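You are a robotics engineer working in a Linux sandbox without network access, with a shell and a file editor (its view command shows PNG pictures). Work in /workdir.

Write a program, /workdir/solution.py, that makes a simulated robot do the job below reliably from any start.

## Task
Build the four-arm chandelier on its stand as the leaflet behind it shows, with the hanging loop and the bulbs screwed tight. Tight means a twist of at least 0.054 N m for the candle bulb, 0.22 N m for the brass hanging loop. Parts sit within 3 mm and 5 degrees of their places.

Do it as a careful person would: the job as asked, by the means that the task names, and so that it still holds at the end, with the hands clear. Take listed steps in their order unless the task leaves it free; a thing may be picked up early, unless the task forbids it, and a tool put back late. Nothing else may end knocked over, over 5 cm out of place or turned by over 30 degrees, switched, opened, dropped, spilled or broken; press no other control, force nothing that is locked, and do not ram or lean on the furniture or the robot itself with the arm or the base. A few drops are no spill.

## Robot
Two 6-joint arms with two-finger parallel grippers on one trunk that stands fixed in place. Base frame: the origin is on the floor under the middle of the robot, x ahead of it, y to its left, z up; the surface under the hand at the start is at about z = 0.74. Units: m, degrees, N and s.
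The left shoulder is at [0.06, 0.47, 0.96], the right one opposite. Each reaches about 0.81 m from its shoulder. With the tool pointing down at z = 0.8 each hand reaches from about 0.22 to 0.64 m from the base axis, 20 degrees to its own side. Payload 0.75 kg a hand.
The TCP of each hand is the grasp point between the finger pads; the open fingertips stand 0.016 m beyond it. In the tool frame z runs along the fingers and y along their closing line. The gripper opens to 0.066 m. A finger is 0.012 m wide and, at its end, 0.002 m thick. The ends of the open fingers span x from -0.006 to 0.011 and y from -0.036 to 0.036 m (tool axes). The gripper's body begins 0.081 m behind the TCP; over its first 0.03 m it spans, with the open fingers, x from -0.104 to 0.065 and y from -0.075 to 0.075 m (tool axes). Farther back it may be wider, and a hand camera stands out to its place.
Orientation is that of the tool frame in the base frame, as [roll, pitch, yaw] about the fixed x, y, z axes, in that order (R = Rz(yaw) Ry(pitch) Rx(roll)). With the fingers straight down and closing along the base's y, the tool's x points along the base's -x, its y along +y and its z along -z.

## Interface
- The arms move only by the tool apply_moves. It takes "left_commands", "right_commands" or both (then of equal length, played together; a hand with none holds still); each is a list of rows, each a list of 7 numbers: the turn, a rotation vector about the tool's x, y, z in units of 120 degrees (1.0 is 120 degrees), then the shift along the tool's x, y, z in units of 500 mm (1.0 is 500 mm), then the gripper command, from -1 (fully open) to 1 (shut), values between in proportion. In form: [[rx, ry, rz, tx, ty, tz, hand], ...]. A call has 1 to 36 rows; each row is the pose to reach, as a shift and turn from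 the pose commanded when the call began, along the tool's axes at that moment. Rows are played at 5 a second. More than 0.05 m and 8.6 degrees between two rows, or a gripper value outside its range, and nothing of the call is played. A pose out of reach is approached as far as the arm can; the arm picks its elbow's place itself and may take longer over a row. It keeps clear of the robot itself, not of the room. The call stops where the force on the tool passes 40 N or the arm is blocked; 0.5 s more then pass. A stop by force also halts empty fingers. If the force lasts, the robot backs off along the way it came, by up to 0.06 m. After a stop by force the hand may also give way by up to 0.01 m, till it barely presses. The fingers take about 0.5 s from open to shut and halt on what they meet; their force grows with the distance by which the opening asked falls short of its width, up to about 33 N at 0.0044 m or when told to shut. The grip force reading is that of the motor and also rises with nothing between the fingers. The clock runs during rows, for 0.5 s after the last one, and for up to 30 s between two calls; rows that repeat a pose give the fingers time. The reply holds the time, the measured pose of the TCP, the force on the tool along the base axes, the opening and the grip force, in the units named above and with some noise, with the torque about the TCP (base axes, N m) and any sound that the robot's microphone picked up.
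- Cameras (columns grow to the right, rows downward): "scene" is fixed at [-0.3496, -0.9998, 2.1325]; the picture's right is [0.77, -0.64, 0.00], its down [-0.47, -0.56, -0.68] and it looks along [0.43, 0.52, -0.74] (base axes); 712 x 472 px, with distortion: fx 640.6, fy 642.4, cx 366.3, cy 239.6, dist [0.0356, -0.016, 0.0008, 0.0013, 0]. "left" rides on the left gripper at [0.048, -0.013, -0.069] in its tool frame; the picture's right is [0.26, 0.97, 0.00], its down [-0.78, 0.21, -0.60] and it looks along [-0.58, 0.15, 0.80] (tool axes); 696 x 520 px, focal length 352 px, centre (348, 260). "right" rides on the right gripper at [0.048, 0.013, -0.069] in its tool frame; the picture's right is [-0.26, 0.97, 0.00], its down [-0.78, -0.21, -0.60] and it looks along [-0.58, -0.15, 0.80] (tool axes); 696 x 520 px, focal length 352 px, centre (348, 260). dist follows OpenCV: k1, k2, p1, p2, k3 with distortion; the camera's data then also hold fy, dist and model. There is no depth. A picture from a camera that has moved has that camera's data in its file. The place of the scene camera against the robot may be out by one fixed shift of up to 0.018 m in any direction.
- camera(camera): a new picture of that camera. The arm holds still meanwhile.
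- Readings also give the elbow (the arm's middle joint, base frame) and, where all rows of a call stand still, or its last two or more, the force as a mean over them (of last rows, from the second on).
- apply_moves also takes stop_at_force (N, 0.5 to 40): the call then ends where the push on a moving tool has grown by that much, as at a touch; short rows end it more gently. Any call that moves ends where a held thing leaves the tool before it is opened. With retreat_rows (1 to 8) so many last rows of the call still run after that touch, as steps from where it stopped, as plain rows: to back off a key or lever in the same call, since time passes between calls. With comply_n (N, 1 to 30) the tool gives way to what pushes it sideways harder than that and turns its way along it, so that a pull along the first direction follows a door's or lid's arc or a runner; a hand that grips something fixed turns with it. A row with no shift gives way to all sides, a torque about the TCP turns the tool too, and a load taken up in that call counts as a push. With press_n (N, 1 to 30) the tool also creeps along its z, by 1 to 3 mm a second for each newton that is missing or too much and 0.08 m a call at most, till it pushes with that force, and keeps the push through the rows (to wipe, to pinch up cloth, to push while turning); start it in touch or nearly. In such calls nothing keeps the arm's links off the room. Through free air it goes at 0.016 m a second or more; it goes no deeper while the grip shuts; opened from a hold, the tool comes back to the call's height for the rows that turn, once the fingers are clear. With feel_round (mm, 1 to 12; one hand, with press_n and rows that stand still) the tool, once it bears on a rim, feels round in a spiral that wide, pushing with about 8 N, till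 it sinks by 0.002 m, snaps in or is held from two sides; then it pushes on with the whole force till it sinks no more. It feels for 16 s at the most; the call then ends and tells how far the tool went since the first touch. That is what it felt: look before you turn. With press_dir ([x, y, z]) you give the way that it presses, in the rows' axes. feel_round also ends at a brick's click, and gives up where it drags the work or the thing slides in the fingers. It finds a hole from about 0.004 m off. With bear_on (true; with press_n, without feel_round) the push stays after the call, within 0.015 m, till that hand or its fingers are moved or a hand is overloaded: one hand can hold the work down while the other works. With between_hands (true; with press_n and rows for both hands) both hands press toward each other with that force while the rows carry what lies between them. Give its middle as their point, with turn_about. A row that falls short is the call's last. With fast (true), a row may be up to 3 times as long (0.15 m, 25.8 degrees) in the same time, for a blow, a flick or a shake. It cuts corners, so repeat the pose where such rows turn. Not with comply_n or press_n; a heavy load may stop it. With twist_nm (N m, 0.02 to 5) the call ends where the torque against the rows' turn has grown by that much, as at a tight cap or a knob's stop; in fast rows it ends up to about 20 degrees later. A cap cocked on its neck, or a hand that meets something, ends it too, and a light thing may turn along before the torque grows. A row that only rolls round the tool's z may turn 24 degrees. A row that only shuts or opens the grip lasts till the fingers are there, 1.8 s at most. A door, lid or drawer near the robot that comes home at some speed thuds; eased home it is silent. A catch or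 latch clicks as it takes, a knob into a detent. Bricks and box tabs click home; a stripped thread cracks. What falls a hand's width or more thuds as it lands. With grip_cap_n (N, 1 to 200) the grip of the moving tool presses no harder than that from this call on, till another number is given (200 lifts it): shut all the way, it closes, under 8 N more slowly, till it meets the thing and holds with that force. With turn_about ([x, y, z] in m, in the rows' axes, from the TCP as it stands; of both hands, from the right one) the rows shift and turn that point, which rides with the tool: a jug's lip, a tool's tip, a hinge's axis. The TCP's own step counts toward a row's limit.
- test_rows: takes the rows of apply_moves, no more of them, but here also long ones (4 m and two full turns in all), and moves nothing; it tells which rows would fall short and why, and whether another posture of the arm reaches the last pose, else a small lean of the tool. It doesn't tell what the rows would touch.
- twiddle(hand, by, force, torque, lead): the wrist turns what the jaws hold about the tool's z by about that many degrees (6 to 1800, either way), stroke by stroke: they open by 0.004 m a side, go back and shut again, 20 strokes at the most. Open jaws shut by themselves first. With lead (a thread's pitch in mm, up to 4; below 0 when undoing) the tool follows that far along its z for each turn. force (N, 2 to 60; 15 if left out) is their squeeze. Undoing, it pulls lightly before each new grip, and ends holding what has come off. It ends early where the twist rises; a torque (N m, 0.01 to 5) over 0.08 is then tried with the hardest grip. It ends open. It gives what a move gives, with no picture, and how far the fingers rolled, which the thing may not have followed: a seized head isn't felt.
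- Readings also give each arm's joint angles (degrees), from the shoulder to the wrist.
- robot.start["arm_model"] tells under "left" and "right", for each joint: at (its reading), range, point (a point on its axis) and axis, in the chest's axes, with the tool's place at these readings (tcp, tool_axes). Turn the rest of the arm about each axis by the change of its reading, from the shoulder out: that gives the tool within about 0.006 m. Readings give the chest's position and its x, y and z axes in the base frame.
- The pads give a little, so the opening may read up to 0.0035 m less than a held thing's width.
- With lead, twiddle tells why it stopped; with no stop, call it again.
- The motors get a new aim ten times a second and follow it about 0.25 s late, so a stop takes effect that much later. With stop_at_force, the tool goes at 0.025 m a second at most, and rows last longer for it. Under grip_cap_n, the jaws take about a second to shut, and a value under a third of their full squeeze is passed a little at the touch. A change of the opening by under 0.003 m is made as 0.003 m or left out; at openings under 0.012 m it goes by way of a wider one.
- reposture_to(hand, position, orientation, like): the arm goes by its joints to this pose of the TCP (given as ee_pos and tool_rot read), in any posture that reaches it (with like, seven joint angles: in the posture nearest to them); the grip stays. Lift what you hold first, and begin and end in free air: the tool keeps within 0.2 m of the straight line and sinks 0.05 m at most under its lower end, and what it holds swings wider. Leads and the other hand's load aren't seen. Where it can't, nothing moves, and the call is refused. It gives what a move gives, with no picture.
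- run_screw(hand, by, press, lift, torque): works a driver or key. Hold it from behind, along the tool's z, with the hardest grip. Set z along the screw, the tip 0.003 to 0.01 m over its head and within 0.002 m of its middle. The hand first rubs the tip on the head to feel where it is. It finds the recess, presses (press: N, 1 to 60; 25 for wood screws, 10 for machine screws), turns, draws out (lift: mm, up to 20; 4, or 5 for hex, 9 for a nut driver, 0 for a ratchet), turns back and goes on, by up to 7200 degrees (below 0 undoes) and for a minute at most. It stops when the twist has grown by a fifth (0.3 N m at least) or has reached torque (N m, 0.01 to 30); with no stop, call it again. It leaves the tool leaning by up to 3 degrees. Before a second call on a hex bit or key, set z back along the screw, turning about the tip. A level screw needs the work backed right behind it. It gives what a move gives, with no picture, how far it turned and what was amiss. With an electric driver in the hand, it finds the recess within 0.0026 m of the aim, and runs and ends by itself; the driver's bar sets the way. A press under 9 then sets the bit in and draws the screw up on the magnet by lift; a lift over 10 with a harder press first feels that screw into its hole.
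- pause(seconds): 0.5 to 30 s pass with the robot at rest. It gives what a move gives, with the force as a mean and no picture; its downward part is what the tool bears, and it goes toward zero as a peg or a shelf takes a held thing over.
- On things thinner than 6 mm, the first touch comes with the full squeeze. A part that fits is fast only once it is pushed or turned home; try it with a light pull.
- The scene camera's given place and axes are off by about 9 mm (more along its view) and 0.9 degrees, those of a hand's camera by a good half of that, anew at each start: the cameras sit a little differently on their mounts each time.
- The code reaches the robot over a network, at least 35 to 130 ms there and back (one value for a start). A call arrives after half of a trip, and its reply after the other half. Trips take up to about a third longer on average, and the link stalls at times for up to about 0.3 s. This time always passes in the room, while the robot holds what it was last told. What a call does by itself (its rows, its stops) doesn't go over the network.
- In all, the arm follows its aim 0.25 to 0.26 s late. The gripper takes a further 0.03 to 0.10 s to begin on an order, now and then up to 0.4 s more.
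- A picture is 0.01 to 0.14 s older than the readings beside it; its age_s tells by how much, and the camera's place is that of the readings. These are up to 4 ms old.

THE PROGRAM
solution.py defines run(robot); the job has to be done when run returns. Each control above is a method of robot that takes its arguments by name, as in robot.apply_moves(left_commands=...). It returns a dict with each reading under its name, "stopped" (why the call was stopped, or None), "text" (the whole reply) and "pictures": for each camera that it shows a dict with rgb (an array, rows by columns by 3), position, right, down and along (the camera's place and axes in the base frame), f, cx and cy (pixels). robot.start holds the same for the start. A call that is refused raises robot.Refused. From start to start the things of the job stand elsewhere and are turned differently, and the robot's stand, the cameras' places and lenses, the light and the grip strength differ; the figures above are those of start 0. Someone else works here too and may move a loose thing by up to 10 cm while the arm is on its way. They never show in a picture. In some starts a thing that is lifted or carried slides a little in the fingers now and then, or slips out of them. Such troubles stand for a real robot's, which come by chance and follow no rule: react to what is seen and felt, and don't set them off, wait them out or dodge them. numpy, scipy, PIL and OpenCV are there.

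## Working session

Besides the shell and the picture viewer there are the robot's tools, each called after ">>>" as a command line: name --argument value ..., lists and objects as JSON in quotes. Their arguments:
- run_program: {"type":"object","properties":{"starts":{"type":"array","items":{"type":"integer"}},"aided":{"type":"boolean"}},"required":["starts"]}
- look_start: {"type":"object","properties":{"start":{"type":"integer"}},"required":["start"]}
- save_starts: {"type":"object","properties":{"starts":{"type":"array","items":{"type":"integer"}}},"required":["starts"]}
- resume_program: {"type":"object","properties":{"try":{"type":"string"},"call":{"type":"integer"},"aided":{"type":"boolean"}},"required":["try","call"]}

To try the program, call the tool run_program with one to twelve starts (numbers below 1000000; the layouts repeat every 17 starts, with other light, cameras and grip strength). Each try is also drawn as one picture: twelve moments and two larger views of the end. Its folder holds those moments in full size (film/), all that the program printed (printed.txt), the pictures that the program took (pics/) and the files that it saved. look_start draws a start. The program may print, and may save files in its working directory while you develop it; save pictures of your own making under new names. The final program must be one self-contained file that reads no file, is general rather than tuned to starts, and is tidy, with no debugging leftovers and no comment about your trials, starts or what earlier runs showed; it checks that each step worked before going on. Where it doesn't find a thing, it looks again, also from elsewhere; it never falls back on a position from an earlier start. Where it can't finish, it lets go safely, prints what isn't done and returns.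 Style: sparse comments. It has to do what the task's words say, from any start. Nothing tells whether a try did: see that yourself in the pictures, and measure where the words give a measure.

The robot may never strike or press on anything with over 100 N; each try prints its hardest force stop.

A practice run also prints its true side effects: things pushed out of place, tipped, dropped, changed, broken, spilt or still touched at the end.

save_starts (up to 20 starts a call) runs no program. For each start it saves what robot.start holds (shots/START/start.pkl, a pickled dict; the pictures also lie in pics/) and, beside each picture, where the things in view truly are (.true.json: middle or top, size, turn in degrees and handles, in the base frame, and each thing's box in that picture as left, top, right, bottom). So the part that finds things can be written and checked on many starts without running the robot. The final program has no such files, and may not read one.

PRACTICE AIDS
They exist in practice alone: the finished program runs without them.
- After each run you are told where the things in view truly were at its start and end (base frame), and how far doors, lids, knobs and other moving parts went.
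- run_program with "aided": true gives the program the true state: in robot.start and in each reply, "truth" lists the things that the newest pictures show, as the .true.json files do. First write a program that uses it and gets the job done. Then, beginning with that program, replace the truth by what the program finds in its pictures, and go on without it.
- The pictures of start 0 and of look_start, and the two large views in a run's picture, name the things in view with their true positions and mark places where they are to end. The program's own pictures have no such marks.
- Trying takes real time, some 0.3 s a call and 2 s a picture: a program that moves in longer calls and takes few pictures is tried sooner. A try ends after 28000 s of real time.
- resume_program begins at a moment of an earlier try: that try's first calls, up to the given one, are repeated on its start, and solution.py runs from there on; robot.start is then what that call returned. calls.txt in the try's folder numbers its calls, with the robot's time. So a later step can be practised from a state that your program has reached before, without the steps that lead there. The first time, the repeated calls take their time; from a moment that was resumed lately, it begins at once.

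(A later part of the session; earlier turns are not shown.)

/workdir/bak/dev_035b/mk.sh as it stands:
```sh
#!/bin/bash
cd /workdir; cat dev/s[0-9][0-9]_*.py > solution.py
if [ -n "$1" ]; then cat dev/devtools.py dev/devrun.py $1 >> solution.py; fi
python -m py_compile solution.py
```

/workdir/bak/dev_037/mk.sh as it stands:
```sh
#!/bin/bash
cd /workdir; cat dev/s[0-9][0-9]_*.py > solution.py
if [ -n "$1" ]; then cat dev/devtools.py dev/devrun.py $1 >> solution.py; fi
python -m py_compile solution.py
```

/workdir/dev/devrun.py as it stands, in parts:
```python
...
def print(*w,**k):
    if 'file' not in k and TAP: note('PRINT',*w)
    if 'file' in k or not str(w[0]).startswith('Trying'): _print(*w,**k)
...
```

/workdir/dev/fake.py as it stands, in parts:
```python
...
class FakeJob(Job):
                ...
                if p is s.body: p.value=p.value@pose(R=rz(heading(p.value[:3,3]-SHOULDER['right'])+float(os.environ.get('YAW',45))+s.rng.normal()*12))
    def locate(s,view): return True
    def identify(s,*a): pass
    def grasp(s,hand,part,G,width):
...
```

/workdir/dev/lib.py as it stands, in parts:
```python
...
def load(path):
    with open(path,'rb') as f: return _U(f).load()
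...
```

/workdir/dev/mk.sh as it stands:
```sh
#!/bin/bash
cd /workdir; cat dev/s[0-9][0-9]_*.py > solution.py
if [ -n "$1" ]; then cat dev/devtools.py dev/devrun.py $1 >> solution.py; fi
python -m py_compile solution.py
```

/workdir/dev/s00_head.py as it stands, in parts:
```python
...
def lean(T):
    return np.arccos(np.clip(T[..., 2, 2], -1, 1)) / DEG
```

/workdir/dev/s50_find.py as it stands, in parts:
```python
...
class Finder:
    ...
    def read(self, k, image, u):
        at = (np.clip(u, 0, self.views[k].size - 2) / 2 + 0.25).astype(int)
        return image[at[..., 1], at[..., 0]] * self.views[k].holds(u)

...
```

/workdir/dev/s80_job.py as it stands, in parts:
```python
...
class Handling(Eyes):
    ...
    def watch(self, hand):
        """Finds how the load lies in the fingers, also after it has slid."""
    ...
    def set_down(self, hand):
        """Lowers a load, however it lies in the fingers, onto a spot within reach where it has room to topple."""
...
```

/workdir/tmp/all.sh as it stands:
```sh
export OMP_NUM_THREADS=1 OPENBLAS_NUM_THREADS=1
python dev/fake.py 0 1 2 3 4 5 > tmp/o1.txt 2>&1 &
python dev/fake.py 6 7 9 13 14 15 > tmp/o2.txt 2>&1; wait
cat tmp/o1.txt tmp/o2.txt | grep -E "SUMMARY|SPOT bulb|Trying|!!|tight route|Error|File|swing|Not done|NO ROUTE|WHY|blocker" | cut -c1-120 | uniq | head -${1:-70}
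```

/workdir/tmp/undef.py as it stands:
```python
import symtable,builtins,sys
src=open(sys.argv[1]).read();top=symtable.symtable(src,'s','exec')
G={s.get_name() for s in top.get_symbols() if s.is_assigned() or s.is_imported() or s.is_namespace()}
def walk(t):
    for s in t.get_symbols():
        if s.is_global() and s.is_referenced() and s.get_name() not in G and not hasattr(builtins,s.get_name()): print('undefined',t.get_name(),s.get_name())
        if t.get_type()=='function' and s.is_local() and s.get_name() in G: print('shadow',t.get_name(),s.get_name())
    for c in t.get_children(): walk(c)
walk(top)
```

```bash
cd /workdir; export OMP_NUM_THREADS=1 OPENBLAS_NUM_THREADS=1
python - <<'E'
s=open('dev/fake.py').read()
if 'SD' not in s:
    s=s.replace("    def locate(s,view): return True\n","""    def watch(s,hand):
        k=hand.load.kind
        if k==os.environ.get('SD'):
            part=hand.load;c=time.process_time();s.set_down(hand);print('SETDOWN',k,hand.side,part.value[:3,3].round(3),round(float(lean(part.value))),'cpu',round(time.process_time()-c,1));raise SystemExit
        return super().watch(hand)
    def locate(s,view): return True
""")
    open('dev/fake.py','w').write(s)
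E
(for k in arm baluster bulb; do SD=$k python dev/fake.py 12 2>&1 | tail -3; done) > tmp/o1.txt &
(for k in arm pan sleeve; do SD=$k python dev/fake.py 9 2>&1 | tail -3; done) > tmp/o2.txt; wait; cat tmp/o1.txt tmp/o2.txt; ls tmp/lay*.pkl
```

```text
    R=Fake();J=FakeJob(R,pickle.load(open(f'/workdir/tmp/lay{n}.pkl','rb')))
                                     ~~~~^^^^^^^^^^^^^^^^^^^^^^^^^^^^^^^^^
FileNotFoundError: [Errno 2] No such file or directory: '/workdir/tmp/lay12.pkl'
    R=Fake();J=FakeJob(R,pickle.load(open(f'/workdir/tmp/lay{n}.pkl','rb')))
                                     ~~~~^^^^^^^^^^^^^^^^^^^^^^^^^^^^^^^^^
FileNotFoundError: [Errno 2] No such file or directory: '/workdir/tmp/lay12.pkl'
    R=Fake();J=FakeJob(R,pickle.load(open(f'/workdir/tmp/lay{n}.pkl','rb')))
                                     ~~~~^^^^^^^^^^^^^^^^^^^^^^^^^^^^^^^^^
FileNotFoundError: [Errno 2] No such file or directory: '/workdir/tmp/lay12.pkl'
[  45   0.7] plan arm left cost 7.120 take 0.002 grip 19 put
[  59   0.9] set down arm 1.581
SETDOWN arm left [0.524 0.101 0.751] 2 cpu 0.2
[  74   1.9] plan pan right cost 3.269 take 0.000 grip 4 put
[  85   2.1] set down pan 0.526
SETDOWN pan right [ 0.506 -0.244  0.751] 0 cpu 0.2
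[ 685  10.5] plan sleeve right cost 0.821 take 0.821 grip 24 fit
[ 695  10.7] set down sleeve 1.789
SETDOWN sleeve right [ 0.627 -0.322  0.751] 0 cpu 0.2
tmp/lay0.pkl
tmp/lay1.pkl
tmp/lay13.pkl
tmp/lay14.pkl
tmp/lay15.pkl
tmp/lay2.pkl
tmp/lay3.pkl
tmp/lay4.pkl
tmp/lay5.pkl
tmp/lay6.pkl
tmp/lay7.pkl
tmp/lay9.pkl
```

```bash
cd /workdir; export OMP_NUM_THREADS=1 OPENBLAS_NUM_THREADS=1
YAW=0 bash tmp/all.sh 70 | grep -E "SUMMARY|Trying|!!|Error|File|Not done|NO ROUTE"; echo "CAP=14" > tmp/e.py; dev/mk.sh tmp/e.py; tail -5 solution.py
```

```text
SUMMARY 0 fitted 20 sim 983 calls 429 looks 160 relays 4 cpu 9
SUMMARY 1 fitted 20 sim 992 calls 446 looks 167 relays 5 cpu 11
SUMMARY 2 fitted 20 sim 1091 calls 473 looks 178 relays 7 cpu 13
SUMMARY 3 fitted 20 sim 990 calls 440 looks 167 relays 5 cpu 12
SUMMARY 4 fitted 20 sim 979 calls 432 looks 160 relays 4 cpu 8
SUMMARY 5 fitted 20 sim 1004 calls 448 looks 172 relays 7 cpu 12
SUMMARY 6 fitted 20 sim 945 calls 420 looks 157 relays 4 cpu 9
SUMMARY 7 fitted 20 sim 1073 calls 479 looks 184 relays 7 cpu 18
SUMMARY 9 fitted 20 sim 1123 calls 488 looks 184 relays 8 cpu 14
SUMMARY 13 fitted 20 sim 956 calls 417 looks 156 relays 3 cpu 11
SUMMARY 14 fitted 20 sim 966 calls 422 looks 156 relays 3 cpu 10
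SUMMARY 15 fitted 20 sim 1028 calls 456 looks 171 relays 6 cpu 12
        checkpoint(TAP,job,'end');job.finish()
    except Enough: pass
    except Exception: traceback.print_exc(file=sys.stdout)
CAP=14
```

>>> run_program --starts '[311]' --aided true

```text
start 311: the program ran to its end; ended at 93 s after 38 calls; force stops 0; side effects: ch arm0 is still touched; picture: runs/038_start311/film.png
truly, at the start (base frame, m): brass chandelier body middle [0.488, -0.07, 0.848], turned 161.0 degrees; curved brass arm middle [0.318, 0.249, 0.793], turned 113.0 degrees; brass drip pan middle [0.287, -0.476, 0.747], turned 152.0 degrees; ivory candle sleeve middle [0.342, -0.299, 0.772], turned -142.0 degrees; curved brass arm middle [0.406, 0.257, 0.793], turned -90.0 degrees; brass drip pan middle [0.405, -0.24, 0.759], turned -90.0 degrees; ivory candle sleeve middle [0.405, -0.32, 0.772], turned -90.0 degrees; curved brass arm middle [0.481, 0.257, 0.793], turned -90.0 degrees; brass drip pan middle [0.48, -0.24, 0.759], turned -90.0 degrees; ivory candle sleeve middle [0.506, -0.46, 0.76], turned 47.0 degrees; curved brass arm middle [0.554, 0.257, 0.793], turned -90.0 degrees; brass drip pan middle [0.576, -0.238, 0.759], turned 50.0 degrees; ivory candle sleeve middle [0.637, -0.336, 0.753], turned 90.0 degrees; brass clamping plate middle [0.347, -0.051, 0.758], turned 170.0 degrees; teal baluster middle [0.332, -0.13, 0.778], turned -88.0 degrees; amber bead middle [0.346, 0.058, 0.767], turned -103.0 degrees
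truly, at the end (base frame, m): brass chandelier body middle [0.488, -0.07, 0.848], turned 161.0 degrees; curved brass arm middle [0.332, 0.258, 0.826], turned -88.0 degrees; brass drip pan middle [0.287, -0.476, 0.747], turned 152.0 degrees; ivory candle sleeve middle [0.342, -0.299, 0.772], turned -142.0 degrees; curved brass arm middle [0.406, 0.257, 0.793], turned -90.0 degrees; brass drip pan middle [0.405, -0.24, 0.759], turned -90.0 degrees; ivory candle sleeve middle [0.405, -0.32, 0.772], turned -90.0 degrees; curved brass arm middle [0.481, 0.257, 0.793], turned -90.0 degrees; brass drip pan middle [0.48, -0.24, 0.759], turned -90.0 degrees; ivory candle sleeve middle [0.506, -0.46, 0.76], turned 47.0 degrees; brass drip pan middle [0.576, -0.238, 0.759], turned 50.0 degrees; ivory candle sleeve middle [0.637, -0.336, 0.753], turned 90.0 degrees; brass clamping plate middle [0.347, -0.051, 0.758], turned 170.0 degrees; teal baluster middle [0.332, -0.13, 0.778], turned -88.0 degrees; amber bead middle [0.346, 0.058, 0.767], turned -103.0 degrees; candle bulb middle [0.33, -0.39, 0.8], turned -90.0 degrees
```

```bash
cd /workdir; tail -12 runs/038_start311/printed.txt | cut -c1-200; cd dev && python final.py; cd ..; python tmp/undef.py solution.py | grep undefined; python -c "import ast;ast.parse(open('solution.py').read())"; grep -n "note(\|DEBUG\|truth\|open(" solution.py; wc -l solution.py; cp solution.py bak/final_039.py; rm -rf bak/dev_039; cp -r dev bak/dev_039; diff bak/final_037.py solution.py | wc -l
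```

```text
unused def run
2557 lines
2556 solution.py
148
```

>>> run_program --starts '[5000,5001,5002,5003,5004,5005,5006,5007,5008,5009,5010,5011]' --aided false

```text
start 5000: the program ran to its end; ended at 1620 s after 931 calls; force stops 0; side effects: none; picture: runs/039_start5000/film.png
truly, at the start (base frame, m): brass chandelier body middle [0.586, -0.065, 0.848], turned -142.0 degrees; curved brass arm middle [0.431, 0.257, 0.793], turned -90.0 degrees; brass drip pan middle [0.391, -0.165, 0.759], turned -151.0 degrees; ivory candle sleeve middle [0.632, -0.342, 0.772], turned 95.0 degrees; curved brass arm middle [0.506, 0.257, 0.793], turned -90.0 degrees; brass drip pan middle [0.394, -0.474, 0.747], turned -56.0 degrees; ivory candle sleeve middle [0.684, -0.476, 0.753], turned -175.0 degrees; curved brass arm middle [0.581, 0.257, 0.793], turned -90.0 degrees; brass drip pan middle [0.58, -0.24, 0.759], turned -90.0 degrees; ivory candle sleeve middle [0.684, -0.321, 0.772], turned -59.0 degrees; curved brass arm middle [0.654, 0.257, 0.793], turned -90.0 degrees; brass drip pan middle [0.677, -0.254, 0.759], turned 2.0 degrees; ivory candle sleeve middle [0.597, -0.476, 0.753], turned 0.0 degrees; brass clamping plate middle [0.407, 0.105, 0.758], turned 112.0 degrees; teal baluster middle [0.505, 0.13, 0.778], turned -90.0 degrees; amber bead middle [0.594, 0.107, 0.767], turned -68.0 degrees
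truly, at the end (base frame, m): brass chandelier body middle [0.43, -0.225, 0.848], turned -147.0 degrees; curved brass arm middle [0.506, -0.242, 0.855], turned -13.0 degrees; brass drip pan middle [0.547, -0.251, 0.86], turned -177.0 degrees; ivory candle sleeve middle [0.458, -0.108, 0.877], turned 178.0 degrees; curved brass arm middle [0.447, -0.149, 0.855], turned 77.0 degrees; brass drip pan middle [0.457, -0.108, 0.86], turned 34.0 degrees; ivory candle sleeve middle [0.402, -0.341, 0.877], turned -88.0 degrees; curved brass arm middle [0.355, -0.208, 0.855], turned 167.0 degrees; brass drip pan middle [0.313, -0.198, 0.86], turned 79.0 degrees; ivory candle sleeve middle [0.546, -0.252, 0.877], turned -55.0 degrees; curved brass arm middle [0.413, -0.3, 0.855], turned -103.0 degrees; brass drip pan middle [0.403, -0.342, 0.86], turned -86.0 degrees; ivory candle sleeve middle [0.313, -0.199, 0.877], turned 75.0 degrees; teal baluster middle [0.43, -0.224, 0.878], turned -103.0 degrees; amber bead middle [0.43, -0.224, 0.919], turned -60.0 degrees; candle bulb middle [0.457, -0.107, 0.928], turned -49.0 degrees
Trying again: the arm swings in the fingers.
The chandelier is built.

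start 5001: the program ran to its end; ended at 1501 s after 874 calls; force stops 0; side effects: none; picture: runs/039_start5001/film.png
truly, at the start (base frame, m): brass chandelier body middle [0.495, -0.055, 0.848], turned -90.0 degrees; curved brass arm middle [0.331, 0.257, 0.793], turned -90.0 degrees; brass drip pan middle [0.32, 0.028, 0.759], turned -25.0 degrees; ivory candle sleeve middle [0.356, -0.327, 0.772], turned -151.0 degrees; curved brass arm middle [0.406, 0.257, 0.793], turned -90.0 degrees; brass drip pan middle [0.461, -0.475, 0.747], turned -135.0 degrees; ivory candle sleeve middle [0.463, -0.298, 0.772], turned 97.0 degrees; curved brass arm middle [0.481, 0.257, 0.793], turned -90.0 degrees; brass drip pan middle [0.441, -0.185, 0.759], turned 50.0 degrees; ivory candle sleeve middle [0.304, -0.32, 0.772], turned -130.0 degrees; curved brass arm middle [0.552, 0.259, 0.793], turned -66.0 degrees; brass drip pan middle [0.581, -0.221, 0.759], turned 44.0 degrees; ivory candle sleeve middle [0.665, -0.385, 0.754], turned -130.0 degrees; brass clamping plate middle [0.33, 0.13, 0.758], turned -90.0 degrees; teal baluster middle [0.352, -0.139, 0.778], turned 147.0 degrees; amber bead middle [0.49, 0.076, 0.767], turned -48.0 degrees
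truly, at the end (base frame, m): brass chandelier body middle [0.366, -0.15, 0.848], turned -129.0 degrees; curved brass arm middle [0.442, -0.142, 0.855], turned 5.0 degrees; brass drip pan middle [0.247, -0.16, 0.86], turned 161.0 degrees; ivory candle sleeve middle [0.378, -0.268, 0.877], turned 144.0 degrees; curved brass arm middle [0.358, -0.073, 0.855], turned 95.0 degrees; brass drip pan middle [0.355, -0.031, 0.86], turned -40.0 degrees; ivory candle sleeve middle [0.485, -0.138, 0.877], turned 102.0 degrees; curved brass arm middle [0.373, -0.226, 0.855], turned -85.0 degrees; brass drip pan middle [0.377, -0.268, 0.86], turned -43.0 degrees; ivory candle sleeve middle [0.355, -0.03, 0.877], turned -32.0 degrees; curved brass arm middle [0.289, -0.157, 0.855], turned -175.0 degrees; brass drip pan middle [0.484, -0.139, 0.86], turned 48.0 degrees; ivory candle sleeve middle [0.247, -0.16, 0.877], turned -165.0 degrees; brass clamping plate middle [0.366, -0.149, 0.846], turned -2.0 degrees; teal baluster middle [0.366, -0.15, 0.878], turned -123.0 degrees; amber bead middle [0.366, -0.15, 0.919], turned -49.0 degrees
Trying again: the arm has slid in the fingers.
Trying again: the arm has slid in the fingers.
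Trying again: the pan is not where it was.
The chandelier is built.

start 5002: the program crashed; ended at 1806 s after 899 calls; force stops 0; side effects: none; picture: runs/039_start5002/film.png
truly, at the start (base frame, m): brass chandelier body middle [0.495, -0.055, 0.848], turned -90.0 degrees; curved brass arm middle [0.331, 0.257, 0.793], turned -90.0 degrees; brass drip pan middle [0.303, -0.236, 0.759], turned -149.0 degrees; ivory candle sleeve middle [0.291, -0.475, 0.753], turned 167.0 degrees; curved brass arm middle [0.406, 0.257, 0.793], turned -90.0 degrees; brass drip pan middle [0.317, 0.005, 0.759], turned -33.0 degrees; ivory candle sleeve middle [0.593, -0.322, 0.772], turned -100.0 degrees; curved brass arm middle [0.481, 0.257, 0.793], turned -90.0 degrees; brass drip pan middle [0.277, -0.145, 0.756], turned 59.0 degrees; ivory candle sleeve middle [0.456, -0.313, 0.772], turned -107.0 degrees; curved brass arm middle [0.554, 0.257, 0.793], turned -90.0 degrees; brass drip pan middle [0.594, -0.243, 0.759], turned 51.0 degrees; ivory candle sleeve middle [0.506, -0.462, 0.76], turned -15.0 degrees; brass clamping plate middle [0.288, 0.089, 0.758], turned -105.0 degrees; teal baluster middle [0.48, 0.13, 0.778], turned 147.0 degrees; amber bead middle [0.343, -0.071, 0.767], turned -111.0 degrees
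truly, at the end (base frame, m): brass chandelier body middle [0.363, -0.201, 0.848], turned -75.0 degrees; curved brass arm middle [0.296, -0.161, 0.855], turned 149.0 degrees; brass drip pan middle [0.259, -0.138, 0.86], turned 23.0 degrees; ivory candle sleeve middle [0.306, -0.306, 0.876], turned 59.0 degrees; curved brass arm middle [0.4, -0.133, 0.855], turned 61.0 degrees; brass drip pan middle [0.468, -0.258, 0.86], turned -63.0 degrees; ivory candle sleeve middle [0.469, -0.259, 0.876], turned -127.0 degrees; curved brass arm middle [0.43, -0.238, 0.855], turned -29.0 degrees; brass drip pan middle [0.305, -0.306, 0.86], turned -43.0 degrees; ivory candle sleeve middle [0.463, -0.484, 0.76], turned -108.0 degrees; curved brass arm middle [0.325, -0.268, 0.855], turned -119.0 degrees; brass drip pan middle [0.421, -0.096, 0.86], turned 123.0 degrees; ivory candle sleeve middle [0.42, -0.096, 0.877], turned 106.0 degrees; brass clamping plate middle [0.363, -0.2, 0.846], turned -53.0 degrees; teal baluster middle [0.363, -0.201, 0.878], turned 168.0 degrees; amber bead middle [0.362, -0.2, 0.919], turned -56.0 degrees
ying again: the pan cannot be moved out of the way.
Trying again: the pan cannot be moved out of the way.
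Trying again: the pan cannot be moved out of the way.
Trying again: no pan can be picked up.
Trying again: the pan cannot be moved out of the way.
Trying again: the pan cannot be moved out of the way.
Trying again: the pan cannot be moved out of the way.
Trying again: the pan cannot be moved out of the way.
Trying again: the pan cannot be moved out of the way.
Trying again: no pan can be picked up.
Trying again: the pan cannot be moved out of the way.
Trying again: the pan cannot be moved out of the way.
Trying again: the pan cannot be moved out of the way.
Trying again: the pan cannot be moved out of the way.
Trying again: the pan cannot be moved out of the way.
Trying again: no pan can be picked up.
Trying again: no pan can be picked up.
Trying again: no sleeve can be picked up.
Traceback (most recent call last):
  File "solution.py", line 2553, in run
    job.assemble()
    ~~~~~~~~~~~~^^
  File "solution.py", line 2533, in assemble
    if not self.persist(partial(self.mount, kind), lambda: self.count(kind) > count, 14):
           ~~~~~~~~~~~~^^^^^^^^^^^^^^^^^^^^^^^^^^^^^^^^^^^^^^^^^^^^^^^^^^^^^^^^^^^^^^^^^
  File "solution.py", line 2288, in persist
    step()
    ~~~~^^
  File "solution.py", line 2505, in mount
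    self.seek([kind], 3)
    ~~~~~~~~~^^^^^^^^^^^
  File "solution.py", line 1776, in seek
    self.find(views, point + grid((-reach, -reach), (reach, reach)), slanted)
    ~~~~~~~~~^^^^^^^^^^^^^^^^^^^^^^^^^^^^^^^^^^^^^^^^^^^^^^^^^^^^^^^^^^^^^^^^
  File "solution.py", line 1745, in find
    Finder(self.world, views).find(self.world.parts, points, slanted)
    ~~~~~~^^^^^^^^^^^^^^^^^^^
  File "solution.py", line 984, in __init__
    self.cover(thing)
    ~~~~~~~~~~^^^^^^^
  File "solution.py", line 1023, in cover
    free[cv2.morphologyEx(mask, cv2.MORPH_CLOSE, np.ones((size | 1,) * 2, np.uint8)) > 0] = 0
                                                 ~~~~~~~^^^^^^^^^^^^^^^^^^^^^^^^^^^
ValueError: negative dimensions are not allowed

start 5003: the program ran to its end; ended at 1910 s after 1156 calls; force stops 0; side effects: none; picture: runs/039_start5003/film.png
truly, at the start (base frame, m): brass chandelier body middle [0.488, -0.07, 0.848], turned 161.0 degrees; curved brass arm middle [0.318, 0.249, 0.793], turned 113.0 degrees; brass drip pan middle [0.287, -0.476, 0.747], turned 152.0 degrees; ivory candle sleeve middle [0.342, -0.299, 0.772], turned -142.0 degrees; curved brass arm middle [0.406, 0.257, 0.793], turned -90.0 degrees; brass drip pan middle [0.405, -0.24, 0.759], turned -90.0 degrees; ivory candle sleeve middle [0.405, -0.32, 0.772], turned -90.0 degrees; curved brass arm middle [0.481, 0.257, 0.793], turned -90.0 degrees; brass drip pan middle [0.48, -0.24, 0.759], turned -90.0 degrees; ivory candle sleeve middle [0.506, -0.46, 0.76], turned 47.0 degrees; curved brass arm middle [0.554, 0.257, 0.793], turned -90.0 degrees; brass drip pan middle [0.576, -0.238, 0.759], turned 50.0 degrees; ivory candle sleeve middle [0.637, -0.336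, 0.753], turned 90.0 degrees; brass clamping plate middle [0.347, -0.051, 0.758], turned 170.0 degrees; teal baluster middle [0.332, -0.13, 0.778], turned -88.0 degrees; amber bead middle [0.346, 0.058, 0.767], turned -103.0 degrees
truly, at the end (base frame, m): brass chandelier body middle [0.366, -0.156, 0.848], turned 121.0 degrees; curved brass arm middle [0.385, -0.082, 0.855], turned 76.0 degrees; brass drip pan middle [0.25, -0.127, 0.86], turned -40.0 degrees; ivory candle sleeve middle [0.25, -0.127, 0.876], turned -98.0 degrees; curved brass arm middle [0.291, -0.137, 0.855], turned 166.0 degrees; brass drip pan middle [0.396, -0.041, 0.86], turned -13.0 degrees; ivory candle sleeve middle [0.483, -0.187, 0.876], turned -16.0 degrees; curved brass arm middle [0.441, -0.176, 0.855], turned -15.0 degrees; brass drip pan middle [0.483, -0.187, 0.86], turned -110.0 degrees; ivory candle sleeve middle [0.336, -0.272, 0.876], turned -39.0 degrees; curved brass arm middle [0.347, -0.232, 0.855], turned -104.0 degrees; brass drip pan middle [0.336, -0.272, 0.86], turned -40.0 degrees; ivory candle sleeve middle [0.396, -0.04, 0.877], turned -151.0 degrees; brass clamping plate middle [0.365, -0.156, 0.846], turned -72.0 degrees; teal baluster middle [0.365, -0.157, 0.878], turned 8.0 degrees; amber bead middle [0.366, -0.156, 0.919], turned -122.0 degrees
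Trying again: the arm is not recognised in the fingers.
Trying again: the arm has slid in the fingers.
Trying again: the arm has slid in the fingers.
Trying again: the arm has slid in the fingers.
Trying again: the arm has moved.
Trying again: the arm cannot be brought to its place as it is held.
Trying again: the sleeve is not where it was.
The chandelier is built.

start 5004: the program ran to its end; ended at 1403 s after 848 calls; force stops 0; side effects: none; picture: runs/039_start5004/film.png
truly, at the start (base frame, m): brass chandelier body middle [0.483, -0.081, 0.848], turned 76.0 degrees; curved brass arm middle [0.331, 0.207, 0.793], turned -90.0 degrees; brass drip pan middle [0.299, -0.271, 0.759], turned -121.0 degrees; ivory candle sleeve middle [0.345, -0.537, 0.754], turned -1.0 degrees; curved brass arm middle [0.406, 0.207, 0.793], turned -90.0 degrees; brass drip pan middle [0.326, -0.09, 0.759], turned -112.0 degrees; ivory candle sleeve middle [0.36, -0.384, 0.772], turned -164.0 degrees; curved brass arm middle [0.481, 0.207, 0.793], turned -90.0 degrees; brass drip pan middle [0.441, -0.297, 0.759], turned 119.0 degrees; ivory candle sleeve middle [0.531, -0.518, 0.76], turned 18.0 degrees; curved brass arm middle [0.554, 0.207, 0.793], turned -90.0 degrees; brass drip pan middle [0.568, -0.236, 0.759], turned -80.0 degrees; ivory candle sleeve middle [0.542, -0.337, 0.772], turned -84.0 degrees; brass clamping plate middle [0.276, -0.174, 0.755], turned 82.0 degrees; teal baluster middle [0.343, 0.011, 0.778], turned -79.0 degrees; amber bead middle [0.48, 0.08, 0.767], turned -90.0 degrees
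truly, at the end (base frame, m): brass chandelier body middle [0.365, -0.154, 0.848], turned 49.0 degrees; curved brass arm middle [0.361, -0.077, 0.855], turned 93.0 degrees; brass drip pan middle [0.246, -0.162, 0.86], turned 75.0 degrees; ivory candle sleeve middle [0.246, -0.163, 0.876], turned -172.0 degrees; curved brass arm middle [0.442, -0.15, 0.855], turned 3.0 degrees; brass drip pan middle [0.359, -0.034, 0.86], turned -15.0 degrees; ivory candle sleeve middle [0.372, -0.274, 0.876], turned 111.0 degrees; curved brass arm middle [0.37, -0.231, 0.855], turned -87.0 degrees; brass drip pan middle [0.372, -0.274, 0.86], turned 92.0 degrees; ivory candle sleeve middle [0.358, -0.035, 0.876], turned 121.0 degrees; curved brass arm middle [0.288, -0.159, 0.855], turned -176.0 degrees; brass drip pan middle [0.485, -0.148, 0.86], turned -81.0 degrees; ivory candle sleeve middle [0.484, -0.148, 0.876], turned -78.0 degrees; brass clamping plate middle [0.365, -0.154, 0.846], turned 111.0 degrees; teal baluster middle [0.365, -0.153, 0.878], turned -62.0 degrees; amber bead middle [0.365, -0.154, 0.919], turned -63.0 degrees
The chandelier is built.

start 5005: the program ran to its end; ended at 1624 s after 954 calls; force stops 0; side effects: none; picture: runs/039_start5005/film.png
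truly, at the start (base frame, m): brass chandelier body middle [0.495, -0.055, 0.848], turned -90.0 degrees; curved brass arm middle [0.293, 0.232, 0.789], turned 62.0 degrees; brass drip pan middle [0.323, -0.215, 0.759], turned -84.0 degrees; ivory candle sleeve middle [0.634, -0.342, 0.753], turned -91.0 degrees; curved brass arm middle [0.421, 0.258, 0.793], turned -109.0 degrees; brass drip pan middle [0.442, -0.239, 0.759], turned -36.0 degrees; ivory candle sleeve middle [0.547, -0.47, 0.753], turned 0.0 degrees; curved brass arm middle [0.481, 0.257, 0.793], turned -90.0 degrees; brass drip pan middle [0.362, -0.049, 0.759], turned 120.0 degrees; ivory candle sleeve middle [0.44, -0.476, 0.753], turned -179.0 degrees; curved brass arm middle [0.554, 0.257, 0.793], turned -90.0 degrees; brass drip pan middle [0.573, -0.174, 0.759], turned -96.0 degrees; ivory candle sleeve middle [0.48, -0.32, 0.772], turned 39.0 degrees; brass clamping plate middle [0.278, 0.042, 0.755], turned 172.0 degrees; teal baluster middle [0.377, 0.135, 0.778], turned -88.0 degrees; amber bead middle [0.289, -0.108, 0.767], turned 63.0 degrees
truly, at the end (base frame, m): brass chandelier body middle [0.363, -0.17, 0.848], turned -154.0 degrees; curved brass arm middle [0.39, -0.097, 0.855], turned 69.0 degrees; brass drip pan middle [0.475, -0.211, 0.86], turned -106.0 degrees; ivory candle sleeve middle [0.405, -0.057, 0.876], turned 81.0 degrees; curved brass arm middle [0.436, -0.196, 0.855], turned -20.0 degrees; brass drip pan middle [0.324, -0.283, 0.86], turned -147.0 degrees; ivory candle sleeve middle [0.475, -0.21, 0.877], turned -16.0 degrees; curved brass arm middle [0.337, -0.243, 0.855], turned -110.0 degrees; brass drip pan middle [0.251, -0.129, 0.86], turned -72.0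 degrees; ivory candle sleeve middle [0.251, -0.129, 0.877], turned -153.0 degrees; curved brass arm middle [0.29, -0.144, 0.855], turned 160.0 degrees; brass drip pan middle [0.404, -0.058, 0.86], turned -72.0 degrees; ivory candle sleeve middle [0.324, -0.283, 0.877], turned 15.0 degrees; brass clamping plate middle [0.363, -0.17, 0.846], turned 77.0 degrees; teal baluster middle [0.362, -0.17, 0.878], turned -79.0 degrees; amber bead middle [0.362, -0.17, 0.919], turned 47.0 degrees
Trying again: the plate was not gripped well.
Trying again: the pan is not where it was.
Trying again: no pan can be picked up.
Trying again: the bulb has moved.
The chandelier is built.

start 5006: the program ran to its end; ended at 1601 s after 982 calls; force stops 0; side effects: none; picture: runs/039_start5006/film.png
truly, at the start (base frame, m): brass chandelier body middle [0.535, -0.054, 0.848], turned -90.0 degrees; curved brass arm middle [0.349, 0.276, 0.793], turned -96.0 degrees; brass drip pan middle [0.408, -0.124, 0.759], turned -131.0 degrees; ivory candle sleeve middle [0.538, -0.338, 0.772], turned 127.0 degrees; curved brass arm middle [0.446, 0.258, 0.793], turned -90.0 degrees; brass drip pan middle [0.326, -0.104, 0.759], turned 87.0 degrees; ivory candle sleeve middle [0.352, -0.484, 0.753], turned 179.0 degrees; curved brass arm middle [0.521, 0.258, 0.793], turned -90.0 degrees; brass drip pan middle [0.475, -0.483, 0.747], turned 13.0 degrees; ivory candle sleeve middle [0.483, -0.319, 0.772], turned -21.0 degrees; curved brass arm middle [0.595, 0.258, 0.793], turned -90.0 degrees; brass drip pan middle [0.612, -0.221, 0.759], turned 18.0 degrees; ivory candle sleeve middle [0.428, -0.297, 0.772], turned -1.0 degrees; brass clamping plate middle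 [0.354, 0.08, 0.758], turned -15.0 degrees; teal baluster middle [0.369, -0.029, 0.778], turned -111.0 degrees; amber bead middle [0.533, 0.09, 0.767], turned 137.0 degrees
truly, at the end (base frame, m): brass chandelier body middle [0.391, -0.176, 0.848], turned -63.0 degrees; curved brass arm middle [0.465, -0.2, 0.855], turned -19.0 degrees; brass drip pan middle [0.505, -0.215, 0.86], turned -153.0 degrees; ivory candle sleeve middle [0.277, -0.139, 0.876], turned -63.0 degrees; curved brass arm middle [0.416, -0.103, 0.855], turned 71.0 degrees; brass drip pan middle [0.277, -0.139, 0.86], turned -109.0 degrees; ivory candle sleeve middle [0.505, -0.213, 0.876], turned -98.0 degrees; curved brass arm middle [0.367, -0.249, 0.855], turned -109.0 degrees; brass drip pan middle [0.353, -0.289, 0.86], turned -83.0 degrees; ivory candle sleeve middle [0.352, -0.289, 0.876], turned -73.0 degrees; curved brass arm middle [0.317, -0.152, 0.855], turned 162.0 degrees; brass drip pan middle [0.431, -0.063, 0.86], turned 80.0 degrees; ivory candle sleeve middle [0.431, -0.062, 0.876], turned 175.0 degrees; brass clamping plate middle [0.391, -0.175, 0.846], turned -34.0 degrees; teal baluster middle [0.391, -0.175, 0.878], turned -124.0 degrees; amber bead middle [0.391, -0.175, 0.919], turned 114.0 degrees
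Trying again: the pan is not where it was.
Trying again: the sleeve does not go on.
The chandelier is built.

start 5007: the program ran to its end; ended at 1900 s after 1130 calls; force stops 0; side effects: none; picture: runs/039_start5007/film.png
truly, at the start (base frame, m): brass chandelier body middle [0.594, -0.048, 0.848], turned -89.0 degrees; curved brass arm middle [0.427, 0.263, 0.793], turned -89.0 degrees; brass drip pan middle [0.417, -0.171, 0.759], turned 146.0 degrees; ivory candle sleeve middle [0.634, -0.333, 0.772], turned 36.0 degrees; curved brass arm middle [0.51, 0.241, 0.793], turned 115.0 degrees; brass drip pan middle [0.439, -0.255, 0.759], turned 74.0 degrees; ivory candle sleeve middle [0.439, -0.454, 0.76], turned 86.0 degrees; curved brass arm middle [0.577, 0.264, 0.793], turned -89.0 degrees; brass drip pan middle [0.581, -0.233, 0.759], turned -89.0 degrees; ivory candle sleeve middle [0.648, -0.451, 0.76], turned -174.0 degrees; curved brass arm middle [0.65, 0.265, 0.793], turned -89.0 degrees; brass drip pan middle [0.672, -0.179, 0.759], turned -98.0 degrees; ivory candle sleeve middle [0.544, -0.478, 0.753], turned -177.0 degrees; brass clamping plate middle [0.376, 0.066, 0.756], turned 99.0 degrees; teal baluster middle [0.4, -0.029, 0.778], turned 22.0 degrees; amber bead middle [0.596, 0.12, 0.767], turned -176.0 degrees
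truly, at the end (base frame, m): brass chandelier body middle [0.435, -0.214, 0.848], turned -57.0 degrees; curved brass arm middle [0.511, -0.231, 0.855], turned -13.0 degrees; brass drip pan middle [0.553, -0.242, 0.86], turned 129.0 degrees; ivory candle sleeve middle [0.409, -0.33, 0.877], turned 27.0 degrees; curved brass arm middle [0.418, -0.289, 0.855], turned -103.0 degrees; brass drip pan middle [0.463, -0.098, 0.86], turned 150.0 degrees; ivory candle sleeve middle [0.463, -0.097, 0.876], turned -175.0 degrees; curved brass arm middle [0.453, -0.139, 0.855], turned 76.0 degrees; brass drip pan middle [0.319, -0.186, 0.86], turned 78.0 degrees; ivory candle sleeve middle [0.319, -0.186, 0.876], turned 68.0 degrees; curved brass arm middle [0.36, -0.196, 0.855], turned 167.0 degrees; brass drip pan middle [0.408, -0.33, 0.86], turned 152.0 degrees; ivory candle sleeve middle [0.552, -0.242, 0.876], turned -121.0 degrees; brass clamping plate middle [0.435, -0.214, 0.846], turned 91.0 degrees; teal baluster middle [0.436, -0.214, 0.878], turned 9.0 degrees; amber bead middle [0.435, -0.214, 0.919], turned -123.0 degrees
Trying again: the bead is not where it was.
Trying again: the bulb does not go on.
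The chandelier is built.

start 5008: the program ran to its end; ended at 1450 s after 834 calls; force stops 0; side effects: none; picture: runs/039_start5008/film.png
truly, at the start (base frame, m): brass chandelier body middle [0.495, -0.055, 0.848], turned -90.0 degrees; curved brass arm middle [0.331, 0.257, 0.793], turned -90.0 degrees; brass drip pan middle [0.291, -0.225, 0.759], turned -179.0 degrees; ivory candle sleeve middle [0.439, -0.461, 0.76], turned -130.0 degrees; curved brass arm middle [0.406, 0.257, 0.793], turned -90.0 degrees; brass drip pan middle [0.38, -0.256, 0.759], turned -143.0 degrees; ivory candle sleeve middle [0.3, -0.327, 0.772], turned -179.0 degrees; curved brass arm middle [0.481, 0.257, 0.793], turned -90.0 degrees; brass drip pan middle [0.329, -0.112, 0.759], turned -19.0 degrees; ivory candle sleeve middle [0.306, -0.474, 0.753], turned 4.0 degrees; curved brass arm middle [0.554, 0.257, 0.793], turned -90.0 degrees; brass drip pan middle [0.557, -0.179, 0.759], turned 176.0 degrees; ivory candle sleeve middle [0.57, -0.478, 0.753], turned 178.0 degrees; brass clamping plate middle [0.345, 0.066, 0.758], turned 178.0 degrees; teal baluster middle [0.49, 0.07, 0.778], turned -166.0 degrees; amber bead middle [0.304, -0.003, 0.767], turned -79.0 degrees
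truly, at the end (base frame, m): brass chandelier body middle [0.355, -0.167, 0.848], turned -108.0 degrees; curved brass arm middle [0.321, -0.098, 0.855], turned 116.0 degrees; brass drip pan middle [0.409, -0.275, 0.86], turned 146.0 degrees; ivory candle sleeve middle [0.463, -0.114, 0.877], turned -52.0 degrees; curved brass arm middle [0.425, -0.133, 0.855], turned 26.0 degrees; brass drip pan middle [0.248, -0.22, 0.86], turned 82.0 degrees; ivory candle sleeve middle [0.303, -0.059, 0.877], turned -54.0 degrees; curved brass arm middle [0.39, -0.236, 0.855], turned -64.0 degrees; brass drip pan middle [0.464, -0.114, 0.86], turned 5.0 degrees; ivory candle sleeve middle [0.408, -0.274, 0.877], turned -89.0 degrees; curved brass arm middle [0.286, -0.202, 0.855], turned -154.0 degrees; brass drip pan middle [0.302, -0.059, 0.86], turned -49.0 degrees; ivory candle sleeve middle [0.249, -0.221, 0.877], turned 136.0 degrees; brass clamping plate middle [0.356, -0.167, 0.846], turned -159.0 degrees; teal baluster middle [0.355, -0.168, 0.878], turned 150.0 degrees; candle bulb middle [0.302, -0.059, 0.928], turned 65.0 degrees
Trying again: the plate slipped out of the fingers.
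The chandelier is built.

start 5009: the program ran to its end; ended at 1481 s after 827 calls; force stops 2, the hardest at 40 N; side effects: none; picture: runs/039_start5009/film.png
truly, at the start (base frame, m): brass chandelier body middle [0.543, -0.11, 0.848], turned -90.0 degrees; curved brass arm middle [0.38, 0.203, 0.793], turned -90.0 degrees; brass drip pan middle [0.343, -0.265, 0.759], turned 106.0 degrees; ivory candle sleeve middle [0.572, -0.497, 0.772], turned 88.0 degrees; curved brass arm middle [0.455, 0.203, 0.793], turned -90.0 degrees; brass drip pan middle [0.459, -0.267, 0.759], turned -105.0 degrees; ivory candle sleeve middle [0.39, -0.532, 0.753], turned 180.0 degrees; curved brass arm middle [0.53, 0.202, 0.793], turned -90.0 degrees; brass drip pan middle [0.365, -0.143, 0.759], turned 70.0 degrees; ivory candle sleeve middle [0.505, -0.382, 0.772], turned -173.0 degrees; curved brass arm middle [0.603, 0.202, 0.793], turned -90.0 degrees; brass drip pan middle [0.636, -0.243, 0.759], turned 48.0 degrees; ivory candle sleeve middle [0.477, -0.544, 0.753], turned -2.0 degrees; brass clamping plate middle [0.378, 0.076, 0.758], turned -90.0 degrees; teal baluster middle [0.344, -0.037, 0.778], turned -156.0 degrees; amber bead middle [0.41, -0.048, 0.767], turned -81.0 degrees
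truly, at the end (base frame, m): brass chandelier body middle [0.401, -0.22, 0.848], turned -82.0 degrees; curved brass arm middle [0.449, -0.159, 0.855], turned 52.0 degrees; brass drip pan middle [0.497, -0.293, 0.86], turned 61.0 degrees; ivory candle sleeve middle [0.307, -0.147, 0.876], turned -74.0 degrees; curved brass arm middle [0.34, -0.173, 0.855], turned 142.0 degrees; brass drip pan middle [0.33, -0.315, 0.86], turned 49.0 degrees; ivory candle sleeve middle [0.475, -0.125, 0.876], turned -136.0 degrees; curved brass arm middle [0.355, -0.282, 0.855], turned -127.0 degrees; brass drip pan middle [0.307, -0.148, 0.86], turned -141.0 degrees; ivory candle sleeve middle [0.497, -0.294, 0.876], turned 149.0 degrees; curved brass arm middle [0.463, -0.267, 0.855], turned -38.0 degrees; brass drip pan middle [0.475, -0.126, 0.86], turned 98.0 degrees; ivory candle sleeve middle [0.33, -0.316, 0.876], turned 157.0 degrees; brass clamping plate middle [0.402, -0.22, 0.846], turned -20.0 degrees; teal baluster middle [0.401, -0.221, 0.878], turned -52.0 degrees; amber bead middle [0.401, -0.221, 0.919], turned -23.0 degrees
Trying again: the arm is stuck.
The chandelier is built.

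start 5010: the program ran to its end; ended at 1428 s after 815 calls; force stops 0; side effects: none; picture: runs/039_start5010/film.png
truly, at the start (base frame, m): brass chandelier body middle [0.491, -0.073, 0.848], turned 156.0 degrees; curved brass arm middle [0.325, 0.26, 0.793], turned -90.0 degrees; brass drip pan middle [0.313, -0.261, 0.759], turned -177.0 degrees; ivory candle sleeve middle [0.418, -0.484, 0.754], turned -6.0 degrees; curved brass arm middle [0.4, 0.259, 0.793], turned -90.0 degrees; brass drip pan middle [0.349, 0.045, 0.759], turned 0.0 degrees; ivory candle sleeve middle [0.328, -0.456, 0.76], turned 73.0 degrees; curved brass arm middle [0.475, 0.259, 0.793], turned -90.0 degrees; ivory candle sleeve middle [0.373, -0.296, 0.772], turned -76.0 degrees; curved brass arm middle [0.549, 0.259, 0.793], turned -90.0 degrees; brass drip pan middle [0.576, -0.246, 0.759], turned 165.0 degrees; ivory candle sleeve middle [0.502, -0.467, 0.753], turned -180.0 degrees; brass clamping plate middle [0.324, 0.133, 0.758], turned -90.0 degrees; teal baluster middle [0.399, 0.132, 0.778], turned -90.0 degrees; amber bead middle [0.289, -0.023, 0.767], turned 164.0 degrees; candle bulb middle [0.321, -0.387, 0.8], turned -90.0 degrees
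truly, at the end (base frame, m): brass chandelier body middle [0.382, -0.167, 0.848], turned 137.0 degrees; curved brass arm middle [0.381, -0.09, 0.855], turned 91.0 degrees; brass drip pan middle [0.38, -0.047, 0.86], turned -98.0 degrees; ivory candle sleeve middle [0.381, -0.047, 0.877], turned 160.0 degrees; curved brass arm middle [0.459, -0.166, 0.855], turned 1.0 degrees; brass drip pan middle [0.384, -0.286, 0.86], turned -51.0 degrees; ivory candle sleeve middle [0.502, -0.166, 0.877], turned -144.0 degrees; curved brass arm middle [0.384, -0.245, 0.855], turned -89.0 degrees; brass drip pan middle [0.263, -0.169, 0.86], turned 100.0 degrees; ivory candle sleeve middle [0.384, -0.287, 0.876], turned -91.0 degrees; curved brass arm middle [0.305, -0.169, 0.855], turned -179.0 degrees; brass drip pan middle [0.503, -0.166, 0.86], turned 176.0 degrees; ivory candle sleeve middle [0.263, -0.17, 0.876], turned 25.0 degrees; brass clamping plate middle [0.383, -0.167, 0.846], turned -11.0 degrees; teal baluster middle [0.383, -0.168, 0.878], turned -52.0 degrees; amber bead middle [0.383, -0.168, 0.919], turned 166.0 degrees
Trying again: the sleeve is not where it was.
The chandelier is built.

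start 5011: the program ran to its end; ended at 1426 s after 830 calls; force stops 0; side effects: none; picture: runs/039_start5011/film.png
truly, at the start (base frame, m): brass chandelier body middle [0.49, -0.053, 0.848], turned -90.0 degrees; curved brass arm middle [0.328, 0.261, 0.793], turned -90.0 degrees; brass drip pan middle [0.287, -0.026, 0.759], turned -138.0 degrees; ivory candle sleeve middle [0.624, -0.367, 0.754], turned -88.0 degrees; curved brass arm middle [0.403, 0.26, 0.793], turned -90.0 degrees; brass drip pan middle [0.328, -0.234, 0.759], turned 122.0 degrees; ivory candle sleeve middle [0.398, -0.317, 0.772], turned -90.0 degrees; curved brass arm middle [0.478, 0.259, 0.793], turned -90.0 degrees; brass drip pan middle [0.298, -0.113, 0.759], turned -80.0 degrees; ivory candle sleeve middle [0.475, -0.439, 0.772], turned -52.0 degrees; curved brass arm middle [0.552, 0.259, 0.793], turned -91.0 degrees; brass drip pan middle [0.584, -0.205, 0.759], turned -11.0 degrees; ivory candle sleeve middle [0.582, -0.438, 0.772], turned -75.0 degrees; brass clamping plate middle [0.278, 0.111, 0.757], turned 2.0 degrees; teal baluster middle [0.357, 0.112, 0.778], turned 106.0 degrees; amber bead middle [0.483, 0.06, 0.767], turned -1.0 degrees
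truly, at the end (base frame, m): brass chandelier body middle [0.352, -0.163, 0.848], turned -54.0 degrees; curved brass arm middle [0.365, -0.087, 0.855], turned 80.0 degrees; brass drip pan middle [0.234, -0.144, 0.86], turned 26.0 degrees; ivory candle sleeve middle [0.373, -0.045, 0.876], turned 52.0 degrees; curved brass arm middle [0.428, -0.176, 0.855], turned -10.0 degrees; brass drip pan middle [0.471, -0.183, 0.86], turned 113.0 degrees; ivory candle sleeve middle [0.234, -0.145, 0.876], turned 94.0 degrees; curved brass arm middle [0.339, -0.239, 0.855], turned -100.0 degrees; brass drip pan middle [0.374, -0.044, 0.86], turned -5.0 degrees; ivory candle sleeve middle [0.332, -0.281, 0.876], turned -166.0 degrees; curved brass arm middle [0.276, -0.152, 0.855], turned 171.0 degrees; brass drip pan middle [0.332, -0.281, 0.86], turned 11.0 degrees; ivory candle sleeve middle [0.471, -0.183, 0.876], turned -69.0 degrees; brass clamping plate middle [0.352, -0.163, 0.846], turned 158.0 degrees; teal baluster middle [0.352, -0.163, 0.878], turned 142.0 degrees; amber bead middle [0.352, -0.163, 0.919], turned -47.0 degrees
The chandelier is built.
```

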